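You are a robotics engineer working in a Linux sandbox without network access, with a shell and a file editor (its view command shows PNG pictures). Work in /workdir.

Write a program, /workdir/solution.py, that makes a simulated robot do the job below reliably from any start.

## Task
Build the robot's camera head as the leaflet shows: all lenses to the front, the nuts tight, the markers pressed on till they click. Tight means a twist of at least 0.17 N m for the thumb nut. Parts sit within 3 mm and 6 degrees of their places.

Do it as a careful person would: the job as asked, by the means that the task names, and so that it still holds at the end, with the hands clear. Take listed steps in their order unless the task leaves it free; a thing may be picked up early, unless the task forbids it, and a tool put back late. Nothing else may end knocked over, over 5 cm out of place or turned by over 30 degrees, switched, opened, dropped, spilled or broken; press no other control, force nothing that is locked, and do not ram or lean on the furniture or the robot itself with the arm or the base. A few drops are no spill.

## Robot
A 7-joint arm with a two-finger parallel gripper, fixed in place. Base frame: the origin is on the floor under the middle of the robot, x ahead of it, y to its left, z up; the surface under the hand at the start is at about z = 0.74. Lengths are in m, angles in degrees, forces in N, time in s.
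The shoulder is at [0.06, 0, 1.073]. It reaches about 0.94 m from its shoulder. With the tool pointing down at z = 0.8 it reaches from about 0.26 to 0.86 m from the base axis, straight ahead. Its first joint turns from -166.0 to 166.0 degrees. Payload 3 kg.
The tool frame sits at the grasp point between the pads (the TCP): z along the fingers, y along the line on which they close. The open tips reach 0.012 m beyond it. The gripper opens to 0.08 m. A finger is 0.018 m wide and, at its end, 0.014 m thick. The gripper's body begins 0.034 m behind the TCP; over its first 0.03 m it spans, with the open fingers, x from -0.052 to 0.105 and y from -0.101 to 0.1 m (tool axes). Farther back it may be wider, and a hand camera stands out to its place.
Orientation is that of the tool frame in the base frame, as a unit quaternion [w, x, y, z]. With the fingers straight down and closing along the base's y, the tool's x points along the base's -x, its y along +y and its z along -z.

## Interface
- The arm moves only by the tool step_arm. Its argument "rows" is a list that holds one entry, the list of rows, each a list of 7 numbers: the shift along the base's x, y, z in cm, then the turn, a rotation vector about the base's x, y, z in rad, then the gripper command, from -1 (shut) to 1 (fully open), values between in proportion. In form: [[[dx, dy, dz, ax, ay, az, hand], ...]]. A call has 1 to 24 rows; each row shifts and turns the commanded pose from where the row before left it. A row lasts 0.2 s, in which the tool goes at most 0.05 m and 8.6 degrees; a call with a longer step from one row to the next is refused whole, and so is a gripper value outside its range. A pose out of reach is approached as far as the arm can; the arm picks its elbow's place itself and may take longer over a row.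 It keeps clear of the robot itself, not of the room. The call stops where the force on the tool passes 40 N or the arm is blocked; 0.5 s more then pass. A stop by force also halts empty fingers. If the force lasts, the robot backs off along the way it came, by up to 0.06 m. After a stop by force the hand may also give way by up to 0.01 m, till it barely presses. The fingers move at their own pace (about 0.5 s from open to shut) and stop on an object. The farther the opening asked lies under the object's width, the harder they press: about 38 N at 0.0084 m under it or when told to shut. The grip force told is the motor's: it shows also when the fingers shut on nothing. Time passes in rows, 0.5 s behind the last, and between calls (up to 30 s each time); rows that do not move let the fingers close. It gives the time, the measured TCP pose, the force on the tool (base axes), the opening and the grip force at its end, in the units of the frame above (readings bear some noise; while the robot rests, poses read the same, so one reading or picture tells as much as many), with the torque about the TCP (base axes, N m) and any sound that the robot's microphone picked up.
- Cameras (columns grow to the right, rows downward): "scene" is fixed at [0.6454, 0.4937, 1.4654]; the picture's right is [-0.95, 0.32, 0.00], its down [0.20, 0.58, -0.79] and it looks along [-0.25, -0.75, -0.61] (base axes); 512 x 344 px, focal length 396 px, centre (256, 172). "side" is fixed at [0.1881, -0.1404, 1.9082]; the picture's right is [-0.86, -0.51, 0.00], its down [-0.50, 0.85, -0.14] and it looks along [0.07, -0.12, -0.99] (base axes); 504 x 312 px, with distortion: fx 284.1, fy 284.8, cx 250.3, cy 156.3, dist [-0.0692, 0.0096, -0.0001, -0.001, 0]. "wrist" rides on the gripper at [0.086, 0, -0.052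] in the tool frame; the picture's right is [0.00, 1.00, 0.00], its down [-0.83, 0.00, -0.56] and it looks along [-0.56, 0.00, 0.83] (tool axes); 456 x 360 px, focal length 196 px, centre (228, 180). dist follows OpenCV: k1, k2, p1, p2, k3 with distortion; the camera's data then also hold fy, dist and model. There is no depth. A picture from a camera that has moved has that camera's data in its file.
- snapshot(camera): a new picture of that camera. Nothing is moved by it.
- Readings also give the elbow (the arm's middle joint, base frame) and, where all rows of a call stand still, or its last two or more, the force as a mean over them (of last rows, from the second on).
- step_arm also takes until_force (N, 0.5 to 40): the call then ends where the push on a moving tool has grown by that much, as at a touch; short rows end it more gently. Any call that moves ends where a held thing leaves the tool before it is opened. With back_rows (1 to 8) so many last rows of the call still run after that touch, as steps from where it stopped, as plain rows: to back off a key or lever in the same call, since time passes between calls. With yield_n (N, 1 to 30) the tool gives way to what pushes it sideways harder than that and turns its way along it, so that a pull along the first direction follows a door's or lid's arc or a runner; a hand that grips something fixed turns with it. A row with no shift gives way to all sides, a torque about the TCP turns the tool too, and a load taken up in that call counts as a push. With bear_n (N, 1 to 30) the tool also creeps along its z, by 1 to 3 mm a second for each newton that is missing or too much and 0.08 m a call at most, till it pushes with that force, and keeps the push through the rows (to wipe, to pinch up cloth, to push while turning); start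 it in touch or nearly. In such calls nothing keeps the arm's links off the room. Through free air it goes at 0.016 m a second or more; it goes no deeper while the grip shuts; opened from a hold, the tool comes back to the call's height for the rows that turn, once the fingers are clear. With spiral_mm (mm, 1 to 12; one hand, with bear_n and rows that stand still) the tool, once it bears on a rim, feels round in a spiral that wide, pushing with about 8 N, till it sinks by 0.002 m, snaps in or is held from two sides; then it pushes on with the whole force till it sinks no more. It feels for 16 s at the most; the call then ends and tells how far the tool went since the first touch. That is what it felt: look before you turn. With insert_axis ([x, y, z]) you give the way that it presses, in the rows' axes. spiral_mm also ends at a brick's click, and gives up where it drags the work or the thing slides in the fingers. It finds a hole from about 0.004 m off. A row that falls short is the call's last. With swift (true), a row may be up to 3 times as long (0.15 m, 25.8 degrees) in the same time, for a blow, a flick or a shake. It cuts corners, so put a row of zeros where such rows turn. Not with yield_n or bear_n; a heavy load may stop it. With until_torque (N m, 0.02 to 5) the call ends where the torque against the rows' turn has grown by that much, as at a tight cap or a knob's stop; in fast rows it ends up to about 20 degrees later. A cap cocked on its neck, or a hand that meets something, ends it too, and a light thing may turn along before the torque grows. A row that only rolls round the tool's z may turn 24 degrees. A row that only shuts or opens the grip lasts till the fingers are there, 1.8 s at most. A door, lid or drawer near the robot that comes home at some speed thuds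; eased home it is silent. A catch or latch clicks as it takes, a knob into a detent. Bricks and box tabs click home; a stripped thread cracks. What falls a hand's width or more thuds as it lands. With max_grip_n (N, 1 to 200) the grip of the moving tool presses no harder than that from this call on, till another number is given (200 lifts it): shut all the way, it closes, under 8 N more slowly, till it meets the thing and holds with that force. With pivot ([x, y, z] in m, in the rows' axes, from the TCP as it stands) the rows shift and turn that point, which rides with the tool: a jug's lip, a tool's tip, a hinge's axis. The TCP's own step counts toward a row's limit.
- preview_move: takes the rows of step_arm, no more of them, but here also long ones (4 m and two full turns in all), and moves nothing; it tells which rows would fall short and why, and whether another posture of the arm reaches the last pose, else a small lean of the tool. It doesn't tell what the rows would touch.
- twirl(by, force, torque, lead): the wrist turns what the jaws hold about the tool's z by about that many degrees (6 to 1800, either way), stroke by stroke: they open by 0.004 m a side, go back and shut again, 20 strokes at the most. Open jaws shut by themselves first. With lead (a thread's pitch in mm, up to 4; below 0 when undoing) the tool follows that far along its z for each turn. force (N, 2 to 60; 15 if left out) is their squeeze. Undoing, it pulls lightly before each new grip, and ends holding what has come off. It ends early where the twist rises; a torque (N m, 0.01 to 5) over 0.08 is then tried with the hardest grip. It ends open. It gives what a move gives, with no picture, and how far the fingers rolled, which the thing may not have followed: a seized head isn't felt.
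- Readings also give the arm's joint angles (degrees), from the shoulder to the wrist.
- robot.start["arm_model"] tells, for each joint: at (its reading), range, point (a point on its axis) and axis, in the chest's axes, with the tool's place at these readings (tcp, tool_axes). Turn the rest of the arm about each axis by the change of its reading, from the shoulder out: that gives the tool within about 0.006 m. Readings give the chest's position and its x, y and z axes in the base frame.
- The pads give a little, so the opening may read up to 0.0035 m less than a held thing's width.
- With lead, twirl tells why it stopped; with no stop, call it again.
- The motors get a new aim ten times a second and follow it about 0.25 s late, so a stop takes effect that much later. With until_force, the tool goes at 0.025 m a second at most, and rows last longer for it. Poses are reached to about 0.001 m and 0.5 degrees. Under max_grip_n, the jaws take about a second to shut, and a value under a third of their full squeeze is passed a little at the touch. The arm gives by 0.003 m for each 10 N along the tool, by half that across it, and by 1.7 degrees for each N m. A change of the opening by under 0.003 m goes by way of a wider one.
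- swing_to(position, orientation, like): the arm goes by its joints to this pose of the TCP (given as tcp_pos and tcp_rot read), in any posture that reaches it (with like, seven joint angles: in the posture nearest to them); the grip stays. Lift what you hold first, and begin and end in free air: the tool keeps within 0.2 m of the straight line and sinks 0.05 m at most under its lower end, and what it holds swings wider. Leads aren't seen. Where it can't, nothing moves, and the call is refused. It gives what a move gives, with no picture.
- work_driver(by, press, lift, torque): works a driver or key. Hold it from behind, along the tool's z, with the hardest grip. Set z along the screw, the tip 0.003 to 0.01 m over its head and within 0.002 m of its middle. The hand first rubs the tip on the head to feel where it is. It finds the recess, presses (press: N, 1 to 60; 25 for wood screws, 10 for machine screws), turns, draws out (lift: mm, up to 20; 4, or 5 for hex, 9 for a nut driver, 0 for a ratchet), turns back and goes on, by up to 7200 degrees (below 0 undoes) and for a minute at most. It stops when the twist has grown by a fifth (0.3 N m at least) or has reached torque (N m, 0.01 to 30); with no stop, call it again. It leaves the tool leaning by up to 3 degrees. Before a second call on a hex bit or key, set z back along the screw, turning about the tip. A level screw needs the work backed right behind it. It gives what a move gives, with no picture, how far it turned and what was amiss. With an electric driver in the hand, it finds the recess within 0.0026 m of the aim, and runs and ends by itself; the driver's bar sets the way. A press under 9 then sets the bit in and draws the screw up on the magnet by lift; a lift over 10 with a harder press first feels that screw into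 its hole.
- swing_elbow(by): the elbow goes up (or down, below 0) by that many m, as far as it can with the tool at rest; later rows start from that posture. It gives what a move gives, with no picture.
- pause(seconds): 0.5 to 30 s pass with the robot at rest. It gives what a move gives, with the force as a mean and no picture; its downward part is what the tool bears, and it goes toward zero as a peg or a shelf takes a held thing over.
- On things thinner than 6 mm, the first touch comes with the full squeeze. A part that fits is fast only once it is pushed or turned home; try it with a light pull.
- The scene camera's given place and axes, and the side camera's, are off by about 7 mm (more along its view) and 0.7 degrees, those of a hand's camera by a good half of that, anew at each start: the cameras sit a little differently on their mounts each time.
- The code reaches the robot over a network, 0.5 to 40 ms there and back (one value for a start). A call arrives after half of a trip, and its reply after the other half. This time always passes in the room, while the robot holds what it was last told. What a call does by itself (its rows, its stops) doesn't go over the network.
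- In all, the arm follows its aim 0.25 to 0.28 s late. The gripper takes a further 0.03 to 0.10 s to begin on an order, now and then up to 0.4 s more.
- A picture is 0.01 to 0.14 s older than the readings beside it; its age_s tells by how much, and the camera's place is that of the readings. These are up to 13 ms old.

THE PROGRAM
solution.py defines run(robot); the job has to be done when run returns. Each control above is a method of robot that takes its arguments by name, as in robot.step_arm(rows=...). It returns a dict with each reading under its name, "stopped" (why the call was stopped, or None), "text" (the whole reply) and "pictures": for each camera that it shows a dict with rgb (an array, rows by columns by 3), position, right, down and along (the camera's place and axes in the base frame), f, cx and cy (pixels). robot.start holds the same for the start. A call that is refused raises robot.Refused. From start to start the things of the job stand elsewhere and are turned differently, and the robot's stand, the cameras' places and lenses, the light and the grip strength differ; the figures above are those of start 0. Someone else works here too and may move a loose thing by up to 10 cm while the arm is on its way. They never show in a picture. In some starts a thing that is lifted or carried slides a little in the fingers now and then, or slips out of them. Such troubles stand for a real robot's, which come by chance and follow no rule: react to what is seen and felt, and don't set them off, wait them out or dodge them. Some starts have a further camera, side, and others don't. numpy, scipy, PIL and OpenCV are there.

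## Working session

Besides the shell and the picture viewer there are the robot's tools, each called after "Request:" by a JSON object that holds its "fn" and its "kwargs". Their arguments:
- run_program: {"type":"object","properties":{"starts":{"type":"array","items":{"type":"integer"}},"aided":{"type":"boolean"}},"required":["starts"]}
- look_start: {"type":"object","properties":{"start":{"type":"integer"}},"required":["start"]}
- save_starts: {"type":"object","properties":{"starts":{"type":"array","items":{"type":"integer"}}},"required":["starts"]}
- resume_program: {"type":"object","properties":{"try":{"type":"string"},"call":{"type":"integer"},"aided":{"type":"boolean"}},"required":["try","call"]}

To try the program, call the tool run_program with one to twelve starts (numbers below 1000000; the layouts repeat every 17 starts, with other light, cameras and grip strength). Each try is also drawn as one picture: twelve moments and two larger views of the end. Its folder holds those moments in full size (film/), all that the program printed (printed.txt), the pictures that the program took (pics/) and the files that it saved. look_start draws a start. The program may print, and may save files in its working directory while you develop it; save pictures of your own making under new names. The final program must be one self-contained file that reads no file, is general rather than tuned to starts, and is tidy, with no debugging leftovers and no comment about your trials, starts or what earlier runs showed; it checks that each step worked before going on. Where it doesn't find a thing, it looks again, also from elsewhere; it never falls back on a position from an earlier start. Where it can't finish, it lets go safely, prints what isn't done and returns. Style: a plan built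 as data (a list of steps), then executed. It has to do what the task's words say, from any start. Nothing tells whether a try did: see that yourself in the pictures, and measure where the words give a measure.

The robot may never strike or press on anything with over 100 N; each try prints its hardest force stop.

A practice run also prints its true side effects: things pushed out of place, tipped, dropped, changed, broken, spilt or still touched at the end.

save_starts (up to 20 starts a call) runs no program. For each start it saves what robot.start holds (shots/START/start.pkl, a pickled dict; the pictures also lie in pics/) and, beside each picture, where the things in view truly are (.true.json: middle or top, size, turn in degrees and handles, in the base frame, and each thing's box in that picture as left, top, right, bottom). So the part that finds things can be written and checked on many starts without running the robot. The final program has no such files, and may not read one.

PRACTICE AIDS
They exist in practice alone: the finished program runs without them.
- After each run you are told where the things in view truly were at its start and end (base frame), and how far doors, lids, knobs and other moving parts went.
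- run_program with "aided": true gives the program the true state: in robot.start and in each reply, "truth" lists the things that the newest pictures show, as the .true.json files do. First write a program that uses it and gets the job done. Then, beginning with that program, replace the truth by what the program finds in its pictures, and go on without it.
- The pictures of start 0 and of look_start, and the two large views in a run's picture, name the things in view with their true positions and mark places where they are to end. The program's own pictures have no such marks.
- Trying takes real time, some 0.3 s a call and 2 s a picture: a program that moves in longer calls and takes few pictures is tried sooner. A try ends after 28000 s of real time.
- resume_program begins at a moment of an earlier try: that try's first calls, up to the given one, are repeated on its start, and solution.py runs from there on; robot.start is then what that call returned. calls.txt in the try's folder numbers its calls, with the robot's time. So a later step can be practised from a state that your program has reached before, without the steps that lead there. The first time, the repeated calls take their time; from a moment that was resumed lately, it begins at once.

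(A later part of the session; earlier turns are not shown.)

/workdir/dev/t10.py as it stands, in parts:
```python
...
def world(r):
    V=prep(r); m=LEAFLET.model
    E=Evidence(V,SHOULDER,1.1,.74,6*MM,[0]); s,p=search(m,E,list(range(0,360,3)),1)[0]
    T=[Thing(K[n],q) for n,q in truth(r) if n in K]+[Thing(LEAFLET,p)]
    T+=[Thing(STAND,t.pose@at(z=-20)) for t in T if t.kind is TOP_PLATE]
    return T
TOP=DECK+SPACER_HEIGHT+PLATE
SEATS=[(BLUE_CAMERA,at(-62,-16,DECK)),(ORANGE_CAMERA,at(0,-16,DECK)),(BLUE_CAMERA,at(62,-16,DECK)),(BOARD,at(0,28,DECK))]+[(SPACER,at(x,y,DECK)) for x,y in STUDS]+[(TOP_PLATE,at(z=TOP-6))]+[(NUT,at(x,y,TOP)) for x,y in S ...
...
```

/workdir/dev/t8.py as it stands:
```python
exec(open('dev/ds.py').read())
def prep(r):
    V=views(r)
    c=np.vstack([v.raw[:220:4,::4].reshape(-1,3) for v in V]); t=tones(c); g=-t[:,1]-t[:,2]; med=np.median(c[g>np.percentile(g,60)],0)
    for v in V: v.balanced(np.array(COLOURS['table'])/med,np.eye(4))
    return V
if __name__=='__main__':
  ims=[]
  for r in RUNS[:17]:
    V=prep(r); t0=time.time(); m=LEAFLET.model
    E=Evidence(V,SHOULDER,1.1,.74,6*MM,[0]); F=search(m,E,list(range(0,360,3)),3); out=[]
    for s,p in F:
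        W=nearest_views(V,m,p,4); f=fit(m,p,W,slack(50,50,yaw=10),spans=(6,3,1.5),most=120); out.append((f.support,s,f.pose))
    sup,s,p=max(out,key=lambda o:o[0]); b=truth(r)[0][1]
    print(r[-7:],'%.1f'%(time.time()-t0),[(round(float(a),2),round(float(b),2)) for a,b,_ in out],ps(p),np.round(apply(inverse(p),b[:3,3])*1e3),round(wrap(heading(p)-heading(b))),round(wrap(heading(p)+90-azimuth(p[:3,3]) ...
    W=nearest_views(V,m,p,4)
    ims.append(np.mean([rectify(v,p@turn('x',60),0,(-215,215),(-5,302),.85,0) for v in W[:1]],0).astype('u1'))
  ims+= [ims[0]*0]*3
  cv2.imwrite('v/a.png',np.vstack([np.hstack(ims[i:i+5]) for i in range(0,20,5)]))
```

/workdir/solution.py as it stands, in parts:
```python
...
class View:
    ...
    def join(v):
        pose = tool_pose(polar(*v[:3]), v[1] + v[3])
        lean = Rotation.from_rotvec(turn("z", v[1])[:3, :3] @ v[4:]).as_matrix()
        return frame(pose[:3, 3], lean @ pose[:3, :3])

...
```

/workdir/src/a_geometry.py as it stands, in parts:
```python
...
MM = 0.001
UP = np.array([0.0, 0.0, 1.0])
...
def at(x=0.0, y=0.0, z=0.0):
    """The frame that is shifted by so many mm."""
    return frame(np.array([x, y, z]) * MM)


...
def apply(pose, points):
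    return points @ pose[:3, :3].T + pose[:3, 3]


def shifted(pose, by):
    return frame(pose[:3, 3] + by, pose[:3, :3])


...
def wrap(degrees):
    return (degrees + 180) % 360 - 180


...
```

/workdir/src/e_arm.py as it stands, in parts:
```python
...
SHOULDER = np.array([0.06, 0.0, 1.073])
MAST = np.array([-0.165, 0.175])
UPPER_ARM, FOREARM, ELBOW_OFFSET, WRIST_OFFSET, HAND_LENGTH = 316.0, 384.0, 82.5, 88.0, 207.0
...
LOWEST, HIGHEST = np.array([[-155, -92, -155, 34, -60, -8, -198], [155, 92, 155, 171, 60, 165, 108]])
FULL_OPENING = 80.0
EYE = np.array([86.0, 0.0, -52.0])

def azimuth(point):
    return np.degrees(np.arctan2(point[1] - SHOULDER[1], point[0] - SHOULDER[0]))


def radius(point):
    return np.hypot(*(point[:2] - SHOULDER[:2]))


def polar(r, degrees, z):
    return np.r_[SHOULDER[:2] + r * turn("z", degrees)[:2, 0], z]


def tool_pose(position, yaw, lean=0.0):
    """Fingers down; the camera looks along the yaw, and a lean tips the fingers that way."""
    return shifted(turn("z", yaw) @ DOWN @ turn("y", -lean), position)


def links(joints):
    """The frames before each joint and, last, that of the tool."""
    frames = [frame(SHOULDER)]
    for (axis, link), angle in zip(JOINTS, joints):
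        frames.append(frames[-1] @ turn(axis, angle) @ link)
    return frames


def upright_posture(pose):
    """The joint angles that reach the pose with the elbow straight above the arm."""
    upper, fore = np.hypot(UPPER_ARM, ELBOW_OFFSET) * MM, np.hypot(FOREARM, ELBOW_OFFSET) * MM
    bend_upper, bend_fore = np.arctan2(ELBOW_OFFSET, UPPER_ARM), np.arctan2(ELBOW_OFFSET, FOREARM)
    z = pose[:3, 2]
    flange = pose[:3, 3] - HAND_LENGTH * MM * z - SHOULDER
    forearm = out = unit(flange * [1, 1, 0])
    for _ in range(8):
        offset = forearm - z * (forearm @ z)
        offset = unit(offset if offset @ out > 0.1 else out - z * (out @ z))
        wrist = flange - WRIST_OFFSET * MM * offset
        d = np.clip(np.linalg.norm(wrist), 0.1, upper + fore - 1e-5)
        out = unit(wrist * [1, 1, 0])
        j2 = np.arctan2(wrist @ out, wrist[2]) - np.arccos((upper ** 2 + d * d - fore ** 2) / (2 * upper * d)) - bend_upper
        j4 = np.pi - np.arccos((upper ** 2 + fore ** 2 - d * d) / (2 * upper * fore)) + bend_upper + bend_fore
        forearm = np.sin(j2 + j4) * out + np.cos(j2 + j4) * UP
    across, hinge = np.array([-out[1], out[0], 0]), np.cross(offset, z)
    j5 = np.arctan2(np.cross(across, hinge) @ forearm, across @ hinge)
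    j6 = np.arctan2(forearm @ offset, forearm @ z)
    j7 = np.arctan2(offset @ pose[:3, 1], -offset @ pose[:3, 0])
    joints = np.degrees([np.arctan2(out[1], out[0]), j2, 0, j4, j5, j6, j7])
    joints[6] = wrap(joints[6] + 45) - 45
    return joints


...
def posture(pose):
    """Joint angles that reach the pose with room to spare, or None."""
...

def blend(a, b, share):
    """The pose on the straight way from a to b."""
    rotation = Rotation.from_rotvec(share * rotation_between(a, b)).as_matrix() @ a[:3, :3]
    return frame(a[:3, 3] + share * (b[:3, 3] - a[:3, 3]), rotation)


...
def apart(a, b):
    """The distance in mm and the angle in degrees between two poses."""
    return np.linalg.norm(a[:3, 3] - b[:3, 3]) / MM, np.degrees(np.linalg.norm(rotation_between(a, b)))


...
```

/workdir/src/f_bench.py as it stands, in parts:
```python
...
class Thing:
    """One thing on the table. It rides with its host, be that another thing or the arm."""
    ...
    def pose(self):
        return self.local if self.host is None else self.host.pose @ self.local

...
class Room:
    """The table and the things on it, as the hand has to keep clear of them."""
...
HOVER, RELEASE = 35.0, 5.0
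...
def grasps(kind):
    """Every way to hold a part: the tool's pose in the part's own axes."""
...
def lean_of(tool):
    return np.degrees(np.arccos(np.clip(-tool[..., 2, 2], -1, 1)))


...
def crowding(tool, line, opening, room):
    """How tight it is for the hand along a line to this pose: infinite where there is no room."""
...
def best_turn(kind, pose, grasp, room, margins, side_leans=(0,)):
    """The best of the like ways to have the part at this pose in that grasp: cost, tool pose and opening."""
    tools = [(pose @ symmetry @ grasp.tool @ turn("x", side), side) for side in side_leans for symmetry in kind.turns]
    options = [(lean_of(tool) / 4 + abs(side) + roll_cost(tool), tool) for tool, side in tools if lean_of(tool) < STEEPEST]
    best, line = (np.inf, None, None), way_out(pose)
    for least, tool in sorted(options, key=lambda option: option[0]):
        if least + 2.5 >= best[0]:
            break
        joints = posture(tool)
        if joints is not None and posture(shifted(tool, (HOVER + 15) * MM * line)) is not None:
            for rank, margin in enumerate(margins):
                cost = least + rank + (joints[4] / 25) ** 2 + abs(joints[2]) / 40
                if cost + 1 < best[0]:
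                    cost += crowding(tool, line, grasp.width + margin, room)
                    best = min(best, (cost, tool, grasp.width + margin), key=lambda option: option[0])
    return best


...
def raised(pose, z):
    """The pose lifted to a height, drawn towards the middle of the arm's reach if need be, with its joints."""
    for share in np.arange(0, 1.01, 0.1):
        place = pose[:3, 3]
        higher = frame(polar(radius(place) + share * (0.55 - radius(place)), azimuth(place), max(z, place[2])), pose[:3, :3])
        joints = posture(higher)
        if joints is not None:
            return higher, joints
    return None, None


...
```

```bash
cd /workdir && cat > dev/t13.py <<'EOF'
import sys; sys.argv=sys.argv[:1]
exec(open('dev/t10.py').read())
for r in RUNS[:17]:
    T=world(r); base=T[0]; T=[base]+[t for t in T if t.kind is LEAFLET]; out=[]
    for kind,seat in SEATS:
        if kind=='m':
            for k,x in ((SHORT_MARKER,-18),(SHORT_MARKER,54),(LONG_MARKER,-54),(LONG_MARKER,18)):
                room=Room(T,.74); c=sorted(g.cost+best_turn(k,base.pose@at(x,18,TOP),g,room,(5,))[0] for g in grasps(k) if lean_of(g.tool)<20); out.append('m%.0f'%c[0]); T.append(Thing(k,base.pose@at(x,18,TOP)))
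            continue
        room=Room(T,.74); c=sorted(g.cost+best_turn(kind,base.pose@seat,g,room,(5,))[0] for g in grasps(kind) if lean_of(g.tool)<50)
        out.append('%s%.0f/%d'%(kind.name[:2],c[0],np.isfinite(c).sum())); T.append(Thing(kind,base.pose@seat))
    print(r[-7:],'r=%.2f'%radius(base.pose[:3,3]),' '.join(out))
EOF
python dev/t13.py
```

```text
_start0 r=0.46 bl5/43 or2/57 bl5/41 ci7/16 sp2/36 sp2/39 sp2/39 sp2/39 to2/159 th2/13 th2/13 th2/13 th2/13 m0 m0 m0 m0 deinf/0 la9/17 la9/41
_start1 r=0.47 bl5/38 or2/50 bl5/34 ci7/16 sp2/36 sp2/39 sp2/36 sp2/39 to2/136 th2/13 th2/13 th2/13 th2/13 m0 m0 m0 m0 de14/18 la9/34 la9/11
_start2 r=0.66 bl5/49 or2/64 bl5/44 ci7/14 sp2/36 sp2/39 sp2/39 sp2/39 to2/178 th2/13 th2/12 th2/13 th2/13 m0 m0 m0 m0 de16/28 la9/22 la9/41
_start3 r=0.56 bl5/42 or2/64 bl5/33 ci7/16 sp2/38 sp2/39 sp2/39 sp2/36 to2/150 th2/13 th2/13 th2/13 th2/12 m0 m0 m0 m0 de17/25 la9/10 la9/35
_start4 r=0.43 bl5/34 or2/54 bl5/30 ci7/16 sp2/36 sp2/39 sp2/36 sp2/38 to2/126 th2/13 th2/13 th2/13 th2/13 m0 m0 m0 m0 de14/14 la9/30 la9/11
_start5 r=0.61 bl5/49 or2/64 bl5/43 ci7/16 sp2/36 sp2/39 sp2/39 sp2/39 to2/176 th2/13 th2/12 th2/13 th2/13 m0 m0 m0 m0 de16/28 la9/19 la9/41
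_start6 r=0.68 bl5/42 or2/62 bl5/43 ci7/16 sp2/36 sp2/39 sp2/36 sp2/39 to2/131 th2/13 th2/13 th2/13 th2/13 m0 m0 m0 m0 de14/22 la9/8 la9/14
_start7 r=0.59 bl5/34 or2/56 bl5/30 ci7/16 sp2/37 sp2/39 sp2/39 sp2/36 to2/184 th2/13 th2/13 th2/13 th2/13 m0 m0 m0 m0 de14/33 la9/34 la9/29
_start8 r=0.56 bl5/47 or2/68 bl5/42 ci7/16 sp2/36 sp2/39 sp2/39 sp2/39 to2/166 th2/13 th2/13 th2/13 th2/13 m0 m0 m0 m0 de18/17 la9/19 la9/41
_start9 r=0.55 bl5/30 or2/60 bl5/31 ci7/16 sp2/39 sp2/39 sp2/37 sp2/36 to2/170 th2/13 th2/13 th2/12 th2/13 m0 m0 m0 m0 de14/32 la9/34 la9/26
start10 r=0.49 bl5/38 or2/46 bl5/28 ci7/14 sp2/36 sp2/39 sp2/39 sp2/36 to2/146 th2/13 th2/13 th2/13 th2/12 m0 m0 m1 m1 de18/23 la10/10 la9/35
start11 r=0.56 bl5/47 or2/61 bl5/41 ci7/16 sp2/36 sp2/39 sp2/39 sp2/39 to2/160 th2/13 th2/13 th2/13 th2/13 m0 m0 m0 m0 de17/9 la9/17 la9/41
start12 r=0.56 bl5/47 or2/61 bl5/41 ci7/16 sp2/36 sp2/39 sp2/39 sp2/39 to2/160 th2/13 th2/13 th2/13 th2/13 m0 m0 m0 m0 de17/9 la9/17 la9/41
start13 r=0.53 bl5/38 or2/50 bl5/34 ci7/15 sp2/36 sp2/39 sp2/36 sp2/39 to2/146 th2/13 th2/13 th2/13 th2/13 m0 m0 m0 m0 de14/26 la9/34 la9/17
start14 r=0.64 bl5/50 or2/66 bl5/44 ci7/16 sp2/34 sp2/39 sp2/39 sp2/39 to2/183 th2/13 th2/12 th2/13 th2/13 m0 m0 m0 m0 de15/28 la9/22 la9/41
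start15 r=0.47 bl5/43 or2/57 bl5/41 ci7/16 sp2/36 sp2/39 sp2/39 sp2/39 to2/160 th2/13 th2/13 th2/13 th2/13 m0 m0 m0 m0 deinf/0 la9/17 la9/41
start16 r=0.52 bl5/47 or2/57 bl5/41 ci7/16 sp2/36 sp2/39 sp2/39 sp2/39 to2/160 th2/13 th2/13 th2/13 th2/13 m0 m0 m0 m0 de18/3 la9/17 la9/41
```

```bash
cd /workdir && cat > dev/t14.py <<'EOF'
import sys; sys.argv=sys.argv[:1]
exec(open('dev/t10.py').read())
T=world(RUNS[0]); base=T[0]
goal=base.pose@SEATS[-3][1]
for g in grasps(SENSOR):
    if abs(lean_of(g.tool)-12)<1 and g.cost<1:
      for h in (0,50):
        tool=goal@at(z=h)@g.tool; j=upright_posture(tool); print(h,np.round(g.tool[:3,3]*1e3),np.round(j),np.round(apart(links(j)[-1],tool),1),posture(tool) is not None)
EOF
python dev/t14.py; cat dev/kin.py
```

```text
0 [ 1.  0. 30.] [-34.   5.   0. 158.  -5.   4. 105.] [54.6 14.7] False
50 [ 1.  0. 30.] [ -42.   -7.    0.  158.  -46.   18. -223.] [0.5 0.1] False
0 [ 3.  0. 30.] [-46.   5.   0. 159.   4.   0.  86.] [43.9 12.2] False
50 [ 3.  0. 30.] [-36.  -7.   0. 159.  47.  14.  52.] [2.6 0.7] False
0 [ 3.  0. 30.] [-46.   5.   0. 159.   4.   0. -94.] [43.9 12.2] False
50 [ 3.  0. 30.] [ -36.   -7.    0.  159.   47.   14. -128.] [2.6 0.7] False
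0 [ 1.  0. 30.] [-34.   5.   0. 158.  -5.   4. -75.] [54.6 14.7] False
50 [ 1.  0. 30.] [-42.  -7.   0. 158. -46.  18. -43.] [0.5 0.1] True
0 [ 5.  0. 30.] [-35.   5.   0. 158.  -5.   4. 104.] [54.1 14.6] False
50 [ 5.  0. 30.] [ -43.   -7.    0.  158.  -46.   18. -223.] [0.5 0.1] False
0 [ 7.  0. 30.] [-46.   5.   0. 159.   4.   0.  85.] [44.5 12.3] False
50 [ 7.  0. 30.] [-37.  -7.   0. 159.  47.  14.  52.] [2.3 0.6] False
0 [ 7.  0. 30.] [-46.   5.   0. 159.   4.   0. -95.] [44.5 12.3] False
50 [ 7.  0. 30.] [ -37.   -7.    0.  159.   47.   14. -128.] [2.3 0.6] False
0 [ 5.  0. 30.] [-35.   5.   0. 158.  -5.   4. -76.] [54.1 14.6] False
50 [ 5.  0. 30.] [-43.  -7.   0. 158. -46.  18. -43.] [0.5 0.1] True
import numpy as np
def ik_flat(p,yaw):
    """tool down, arm in one vertical plane"""
    j1=np.degrees(np.arctan2(p[1],p[0]-0.06)); r=np.hypot(p[1],p[0]-0.06)-0.088; h=p[2]+0.207-1.073
    a=np.hypot(.316,.0825); b=np.hypot(.384,.0825); d=min(np.hypot(r,h),a+b-1e-4)
    j2=90-np.degrees(np.arctan2(h,r)+np.arccos((a*a+d*d-b*b)/(2*a*d))+np.arctan2(.0825,.316))
    j4=180-np.degrees(np.arccos((a*a+b*b-d*d)/(2*a*b))-np.arctan2(.0825,.316)-np.arctan2(.0825,.384))
    return [float(v) for v in (j1,j2,0,j4,0,180-j2-j4,(j1-yaw+225)%360-225)]
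```

```bash
cd /workdir && cp src/e_arm.py dev/e_arm_old.py && python - <<'EOF'
s=open('src/e_arm.py').read()
a=s.index('def upright_posture'); b=s.index('def blend')
s=s[:a]+'''def postures(pose):
    """Joint angles that reach the pose, one row for each of several ways that the wrist may point, and their costs."""
    flange = pose[:3, 3] - HAND_LENGTH * MM * pose[:3, 2] - SHOULDER
    outward = np.cross(pose[:3, 2], np.cross(UP, flange)) @ pose[:3, :3]
    j7 = np.arctan2(outward[1], -outward[0]) + np.radians(WRIST_SWINGS)
    hand = Rotation.from_matrix(pose[:3, :3]) * Rotation.from_rotvec(np.outer(-j7, UP))
    wrist = flange + hand.apply([WRIST_OFFSET * MM, 0, 0])
    upper, fore = np.hypot(UPPER_ARM, ELBOW_OFFSET) * MM, np.hypot(FOREARM, ELBOW_OFFSET) * MM
    stretch = ((wrist ** 2).sum(1) - upper ** 2 - fore ** 2) / (2 * upper * fore)
    j4 = np.arccos(np.clip(stretch, -1, 1)) + np.arctan2(ELBOW_OFFSET, UPPER_ARM) + np.arctan2(ELBOW_OFFSET, FOREARM)
    under = MM * (ELBOW_OFFSET * (np.cos(j4) - 1) - UPPER_ARM * np.sin(j4))
    along = MM * (ELBOW_OFFSET * np.sin(j4) + UPPER_ARM * np.cos(j4) + FOREARM)
    x, y, z = hand.apply(wrist, inverse=True).T
    j5 = np.arcsin(np.clip(-y / under, -1, 1))
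    j6 = np.arctan2(under * np.cos(j5), along) - np.arctan2(x, z)
    arm = (hand * Rotation.from_euler("YZY", -np.c_[j6, j5, j4])).as_matrix()
    side = np.where(arm[:, 2, 0] < 0, 1, -1)
    j1 = np.arctan2(side * arm[:, 1, 2], side * arm[:, 0, 2])
    j2, j3 = side * np.arccos(np.clip(arm[:, 2, 2], -1, 1)), np.arctan2(side * arm[:, 2, 1], -side * arm[:, 2, 0])
    joints = wrap(np.degrees(np.c_[j1, j2, j3, j4, j5, j6, j7]) - (LOWEST + HIGHEST) / 2) + (LOWEST + HIGHEST) / 2

    elbow = arm @ (MM * np.array([ELBOW_OFFSET, 0, UPPER_ARM]))
    bulge = wrist + hand.apply([0, 75 * MM, 0])
    bones = [0 * elbow, elbow, bulge, flange + 0 * elbow, pose[:3, 3] - SHOULDER + 0 * elbow]
    spine = SHOULDER + np.vstack([np.linspace(a, b, 6) for a, b in itertools.pairwise(bones)])
    clear = np.linalg.norm(spine[..., :2] - MAST, axis=-1).min(0) > 0.11
    good = clear & (stretch < 1) & ((LOWEST < joints) & (joints < HIGHEST)).all(1) & (elbow[:, 2] > 0.05)
    cost = (joints[:, 4] / 25) ** 2 + (arm[:, 2, 1] / 0.35) ** 2 + np.abs(joints[:, 2]) / 60
    return joints, np.where(good, cost, np.inf)


def posture(pose):
    """The easiest joint angles that reach the pose with room to spare, and how strained they are: or None and infinity."""
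    joints, costs = postures(pose)
    best = costs.argmin()
    return joints[best] if costs[best] < np.inf else None, costs[best]


'''+s[b:]
s=s.replace("FULL_OPENING = 80.0\n","WRIST_SWINGS = np.array([0] + [s * a for a in (3, 6, 10, 15, 20, 26, 33, 41, 50, 60) for s in (-1, 1)])\nFULL_OPENING = 80.0\n")
open('src/e_arm.py','w').write(s)
s=open('src/f_bench.py').read()
s=s.replace('''        joints = posture(tool)
        if joints is not None and posture(shifted(tool, (HOVER + 15) * MM * line)) is not None:
            for rank, margin in enumerate(margins):
                cost = least + rank + (joints[4] / 25) ** 2 + abs(joints[2]) / 40
                if cost + 1 < best[0]:
                    cost += crowding(tool, line, grasp.width + margin, room)
                    best = min(best, (cost, tool, grasp.width + margin), key=lambda option: option[0])
''','''        strain = posture(tool)[1]
        if strain < np.inf and posture(shifted(tool, (HOVER + 15) * MM * line))[1] < np.inf:
            for rank, margin in enumerate(margins):
                if least + strain + rank + 1 < best[0]:
                    cost = least + strain + rank + crowding(tool, line, grasp.width + margin, room)
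                    best = min(best, (cost, tool, grasp.width + margin), key=lambda option: option[0])
''').replace("        joints = posture(higher)\n","        joints = posture(higher)[0]\n").replace('''        joints = posture(tool)
        if joints is not None and abs(joints[4]) < 40 and room''','''        if posture(tool)[1] < 6 and room''')
open('src/f_bench.py','w').write(s)
EOF
cat > dev/t14.py <<'EOF'
import sys; sys.argv=sys.argv[:1]
exec(open('dev/t10.py').read())
T=world(RUNS[0]); base=T[0]
goal=base.pose@SEATS[-3][1]
P=[goal@at(z=h)@g.tool for g in grasps(SENSOR) if abs(lean_of(g.tool)-12)<1 and g.cost<.5 for h in (0,50)]
P+=[tool_pose(polar(r,a,.77),y,l) for r,a,y,l in ((.5,10,10,0),(.3,0,90,0),(.79,20,0,0),(.85,0,0,20),(.25,0,0,-25),(.5,0,90,25),(.5,0,180,25))]
P+=[tool_pose(np.r_[c,.78],azimuth(np.array(c))+dy,l) for c in ([-0.339,0.582],[-0.264,0.427],[-0.293,0.292]) for dy,l in ((0,0),(90,0),(90,20))]
for tool in P:
    t0=time.time(); j,c=posture(tool); t=time.time()-t0
    print(None if j is None else (np.round(j),np.round(apart(links(j)[-1],tool),2)),'%.1f %.1fms'%(c,t*1e3))
EOF
python dev/t14.py
```

```text
(array([ 40.,  16., -74., 158.,  -2.,   4., 108.]), array([0., 0.])) 1.8 1.9ms
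(array([-100.,  -17.,   66.,  161.,   -1.,   12.,  105.]), array([0., 0.])) 1.7 0.5ms
(array([-116.,   14.,   70.,  159.,    2.,   -0.,   83.]), array([0., 0.])) 1.6 0.4ms
(array([ 13., -14., -58., 162.,   5.,   8.,  83.]), array([0., 0.])) 1.3 0.4ms
(array([-116.,   14.,   70.,  159.,    2.,   -0.,  -97.]), array([0., 0.])) 1.6 0.4ms
(array([ 13., -14., -58., 162.,   5.,   8., -97.]), array([0., 0.])) 1.3 0.4ms
(array([ 40.,  16., -74., 158.,  -2.,   4., -72.]), array([0., 0.])) 1.8 0.4ms
(array([-96., -14.,  60., 161., -11.,  12., -68.]), array([0., 0.])) 1.6 0.4ms
(array([ 10.,  27.,   0., 135.,   0.,  18.,   0.]), array([0., 0.])) 0.0 0.4ms
(array([  0.,  12.,   0., 170.,  -0.,  -3., -90.]), array([0., 0.])) 0.0 0.4ms
None inf 0.4ms
None inf 0.4ms
(array([  0.,  10.,   0., 164.,   0.,  31.,   0.]), array([0., 0.])) 0.0 0.4ms
(array([ -41.,   34.,   34.,  133.,   16.,   24., -116.]), array([0., 0.])) 1.8 0.4ms
(array([   0.,   34.,    0.,  116.,    0.,   55., -180.]), array([0., 0.])) 0.0 0.4ms
(array([116.,  51.,  10.,  87., -11.,  43.,   6.]), array([0., 0.])) 0.5 0.4ms
(array([116.,  51.,  10.,  87., -11.,  43., -84.]), array([0., 0.])) 0.5 0.4ms
(array([ 111.,   52.,   12.,   85.,   15.,   46., -106.]), array([0., 0.])) 0.8 0.4ms
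(array([ 93.,  34.,  31., 126., -38.,  28.,  26.]), array([0., 0.])) 3.5 0.4ms
(array([ 93.,  34.,  31., 126., -38.,  28., -64.]), array([0., 0.])) 3.5 0.4ms
(array([  94.,   34.,   28.,  127.,   11.,   26., -108.]), array([0., 0.])) 1.2 0.4ms
None inf 0.4ms
None inf 0.4ms
None inf 0.4ms
```

```bash
cd /workdir && python - <<'EOF'
s=open('src/e_arm.py').read()
s=s.replace('''    good = clear & (stretch < 1) & ((LOWEST < joints) & (joints < HIGHEST)).all(1) & (elbow[:, 2] > 0.05)
''','''    elbow_up = arm[:, :, 1] @ np.cross(UP, flange) > 0
    good = clear & elbow_up & (stretch < 1) & ((LOWEST < joints) & (joints < HIGHEST)).all(1)
''').replace("np.abs(joints[:, 2]) / 60","(joints[:, 2] / 45) ** 2")
open('src/e_arm.py','w').write(s)
EOF
python dev/t14.py | tail -24; python dev/t10.py 0 2 4 5 9 12 15 16
```

```text
(array([ 40.,  16., -74., 158.,  -2.,   4., 108.]), array([0., 0.])) 3.3 1.2ms
(array([-100.,  -17.,   66.,  161.,   -1.,   12.,  105.]), array([0., 0.])) 2.7 0.6ms
(array([-117.,   14.,   70.,  159.,   -2.,   -0.,   86.]), array([0., 0.])) 2.8 0.5ms
(array([  7., -11., -49., 162.,  17.,   9.,  74.]), array([0., 0.])) 1.9 0.5ms
(array([-117.,   14.,   70.,  159.,   -2.,   -0.,  -94.]), array([0., 0.])) 2.8 0.5ms
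(array([   7.,  -11.,  -49.,  162.,   17.,    9., -106.]), array([0., 0.])) 1.9 0.4ms
(array([ 40.,  16., -74., 158.,  -2.,   4., -72.]), array([0., 0.])) 3.3 0.4ms
(array([-92., -13.,  55., 160., -18.,  13., -63.]), array([0., 0.])) 2.3 0.6ms
(array([ 10.,  27.,   0., 135.,   0.,  18.,   0.]), array([0., 0.])) 0.0 0.5ms
(array([  0.,  12.,   0., 170.,  -0.,  -3., -90.]), array([0., 0.])) 0.0 0.5ms
(array([20., 72.,  0., 47.,  0., 61., 20.]), array([0., 0.])) 0.0 0.5ms
(array([ 0., 77.,  0., 45.,  0., 38.,  0.]), array([0., 0.])) 0.0 0.5ms
(array([  0.,  10.,   0., 164.,   0.,  31.,   0.]), array([0., 0.])) 0.0 0.4ms
(array([ -41.,   34.,   34.,  133.,   16.,   24., -116.]), array([0., 0.])) 1.8 0.4ms
(array([   0.,   34.,    0.,  116.,    0.,   55., -180.]), array([0., 0.])) 0.0 0.4ms
(array([116.,  51.,  10.,  87., -11.,  43.,   6.]), array([0., 0.])) 0.4 0.4ms
(array([116.,  51.,  10.,  87., -11.,  43., -84.]), array([0., 0.])) 0.4 0.4ms
(array([ 111.,   52.,   12.,   85.,   15.,   46., -106.]), array([0., 0.])) 0.6 0.4ms
(array([ 93.,  34.,  31., 126., -38.,  28.,  26.]), array([0., 0.])) 3.4 0.4ms
(array([ 93.,  34.,  31., 126., -38.,  28., -64.]), array([0., 0.])) 3.4 0.4ms
(array([ 100.,   32.,   23.,  127.,   18.,   27., -113.]), array([0., 0.])) 1.1 0.4ms
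None inf 0.4ms
None inf 0.4ms
None inf 0.4ms
_start0 6s blu 14(18,18 g8.0) ora 8(0,0 g9.4) blu 9(0,0 g8.5) cir 7(0,0 g3.1) spa 4(0,0 g6.9) spa 3(0,0 g6.9) spa 11(11,11 g7.1) 1.5s spa 2(0,0 g7.3) top 5(0,0 g4.0) thu 9(6,6 g6.3) thu 4(0,0 g6.8) thu 4(0,0 g6.5) dep 24(11,20 g2.8) lamp NONE r=0.43 lam 10(0,0 g2.7)
_start2 1s blu 14(0,0 g8.5) ora 18(24,24 g3.7) blu 5(0,0 g8.5) cir 7(0,0 g3.1) spa 2(0,0 g6.2) spa 2(0,0 g7.1) spa 2(0,0 g6.5) spa 2(0,0 g7.3) top 5(0,0 g4.0) thu 4(0,0 g6.5) thu 4(0,0 g6.8) thu 4(0,0 g6.5) dep 18(11,20 g2.8) lam 11(6,6 g3.3) lam 10(0,0 g2.7)
_start4 1s blu 8(0,0 g8.5) ora 3(0,0 g6.7) blu 6(0,0 g8.5) cir 7(0,0 g3.1) spa 2(0,0 g6.5) spa 2(0,0 g7.1) spa 6(0,0 g6.2) spa 2(0,0 g7.1) top 5(0,0 g4.0) thu 4(0,0 g6.5) thu 4(0,0 g6.5) thu 4(0,0 g6.5) depth sensor NONE r=0.25 lam 11(6,6 g3.3) lam 10(0,0 g2.7)
_start5 3s blu 10(0,0 g8.5) ora 2(0,0 g6.7) blu 14(0,0 g8.5) cir 7(0,0 g3.1) spa 2(0,0 g6.2) spa 2(0,0 g7.1) spa 3(0,0 g6.5) spa 2(0,0 g7.3) top 5(0,0 g4.0) thu 4(0,0 g6.5) thu 4(0,0 g6.8) thu 4(0,0 g6.5) dep 18(11,20 g2.8) lam 11(6,6 g3.3) lam 56(46,45 g3.5) 1.4s
_start9 3s blu 28(11,0 g8.5) 1.0s ora 2(0,0 g6.7) blu 11(6,6 g3.5) cir 7(0,0 g3.1) spa 3(0,0 g6.2) spa 5(0,0 g7.2) spa 16(11,11 g7.1) spa 2(0,0 g7.1) top 3(0,0 g9.5) thu 4(0,0 g6.5) thu 4(0,0 g6.8) thu 4(0,0 g6.5) dep 18(11,20 g2.8) lam 16(18,18 g4.0) lam 11(6,6 g3.3)
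start12 2s blu 5(0,0 g8.5) ora 2(0,0 g6.7) blu 12(6,6 g3.5) cir 7(0,0 g3.1) spa 2(0,0 g6.9) spa 2(0,0 g6.9) spa 2(0,0 g7.1) spa 2(0,0 g7.1) top 5(0,0 g4.0) thu 4(0,0 g6.5) thu 4(0,0 g6.8) thu 6(0,0 g6.5) dep 19(11,20 g2.8) lamp NONE r=0.71 lam 10(0,0 g2.7)
start15 2s blu 10(0,0 g8.5) ora 2(0,0 g6.7) blu 8(0,0 g8.5) cir 7(0,0 g3.1) spa 2(0,0 g6.9) spa 5(6,6 g6.9) spa 2(0,0 g6.5) spa 9(11,11 g7.3) top 5(0,0 g4.0) thu 13(11,11 g5.1) thu 4(0,0 g6.8) thu 4(0,0 g6.5) dep 20(11,20 g2.8) lam 12(6,6 g3.3) lam 10(0,0 g2.7)
start16 2s blu 5(0,0 g8.5) ora 2(0,0 g6.7) blu 5(0,0 g8.5) cir 7(0,0 g3.1) spa 2(0,0 g6.9) spa 2(0,0 g6.9) spa 2(0,0 g7.1) spa 2(0,0 g7.1) top 5(0,0 g4.0) thu 4(0,0 g6.5) thu 4(0,0 g6.8) thu 4(0,0 g6.5) dep 19(11,20 g2.8) lam 11(6,6 g3.3) lamp NONE r=0.63
```

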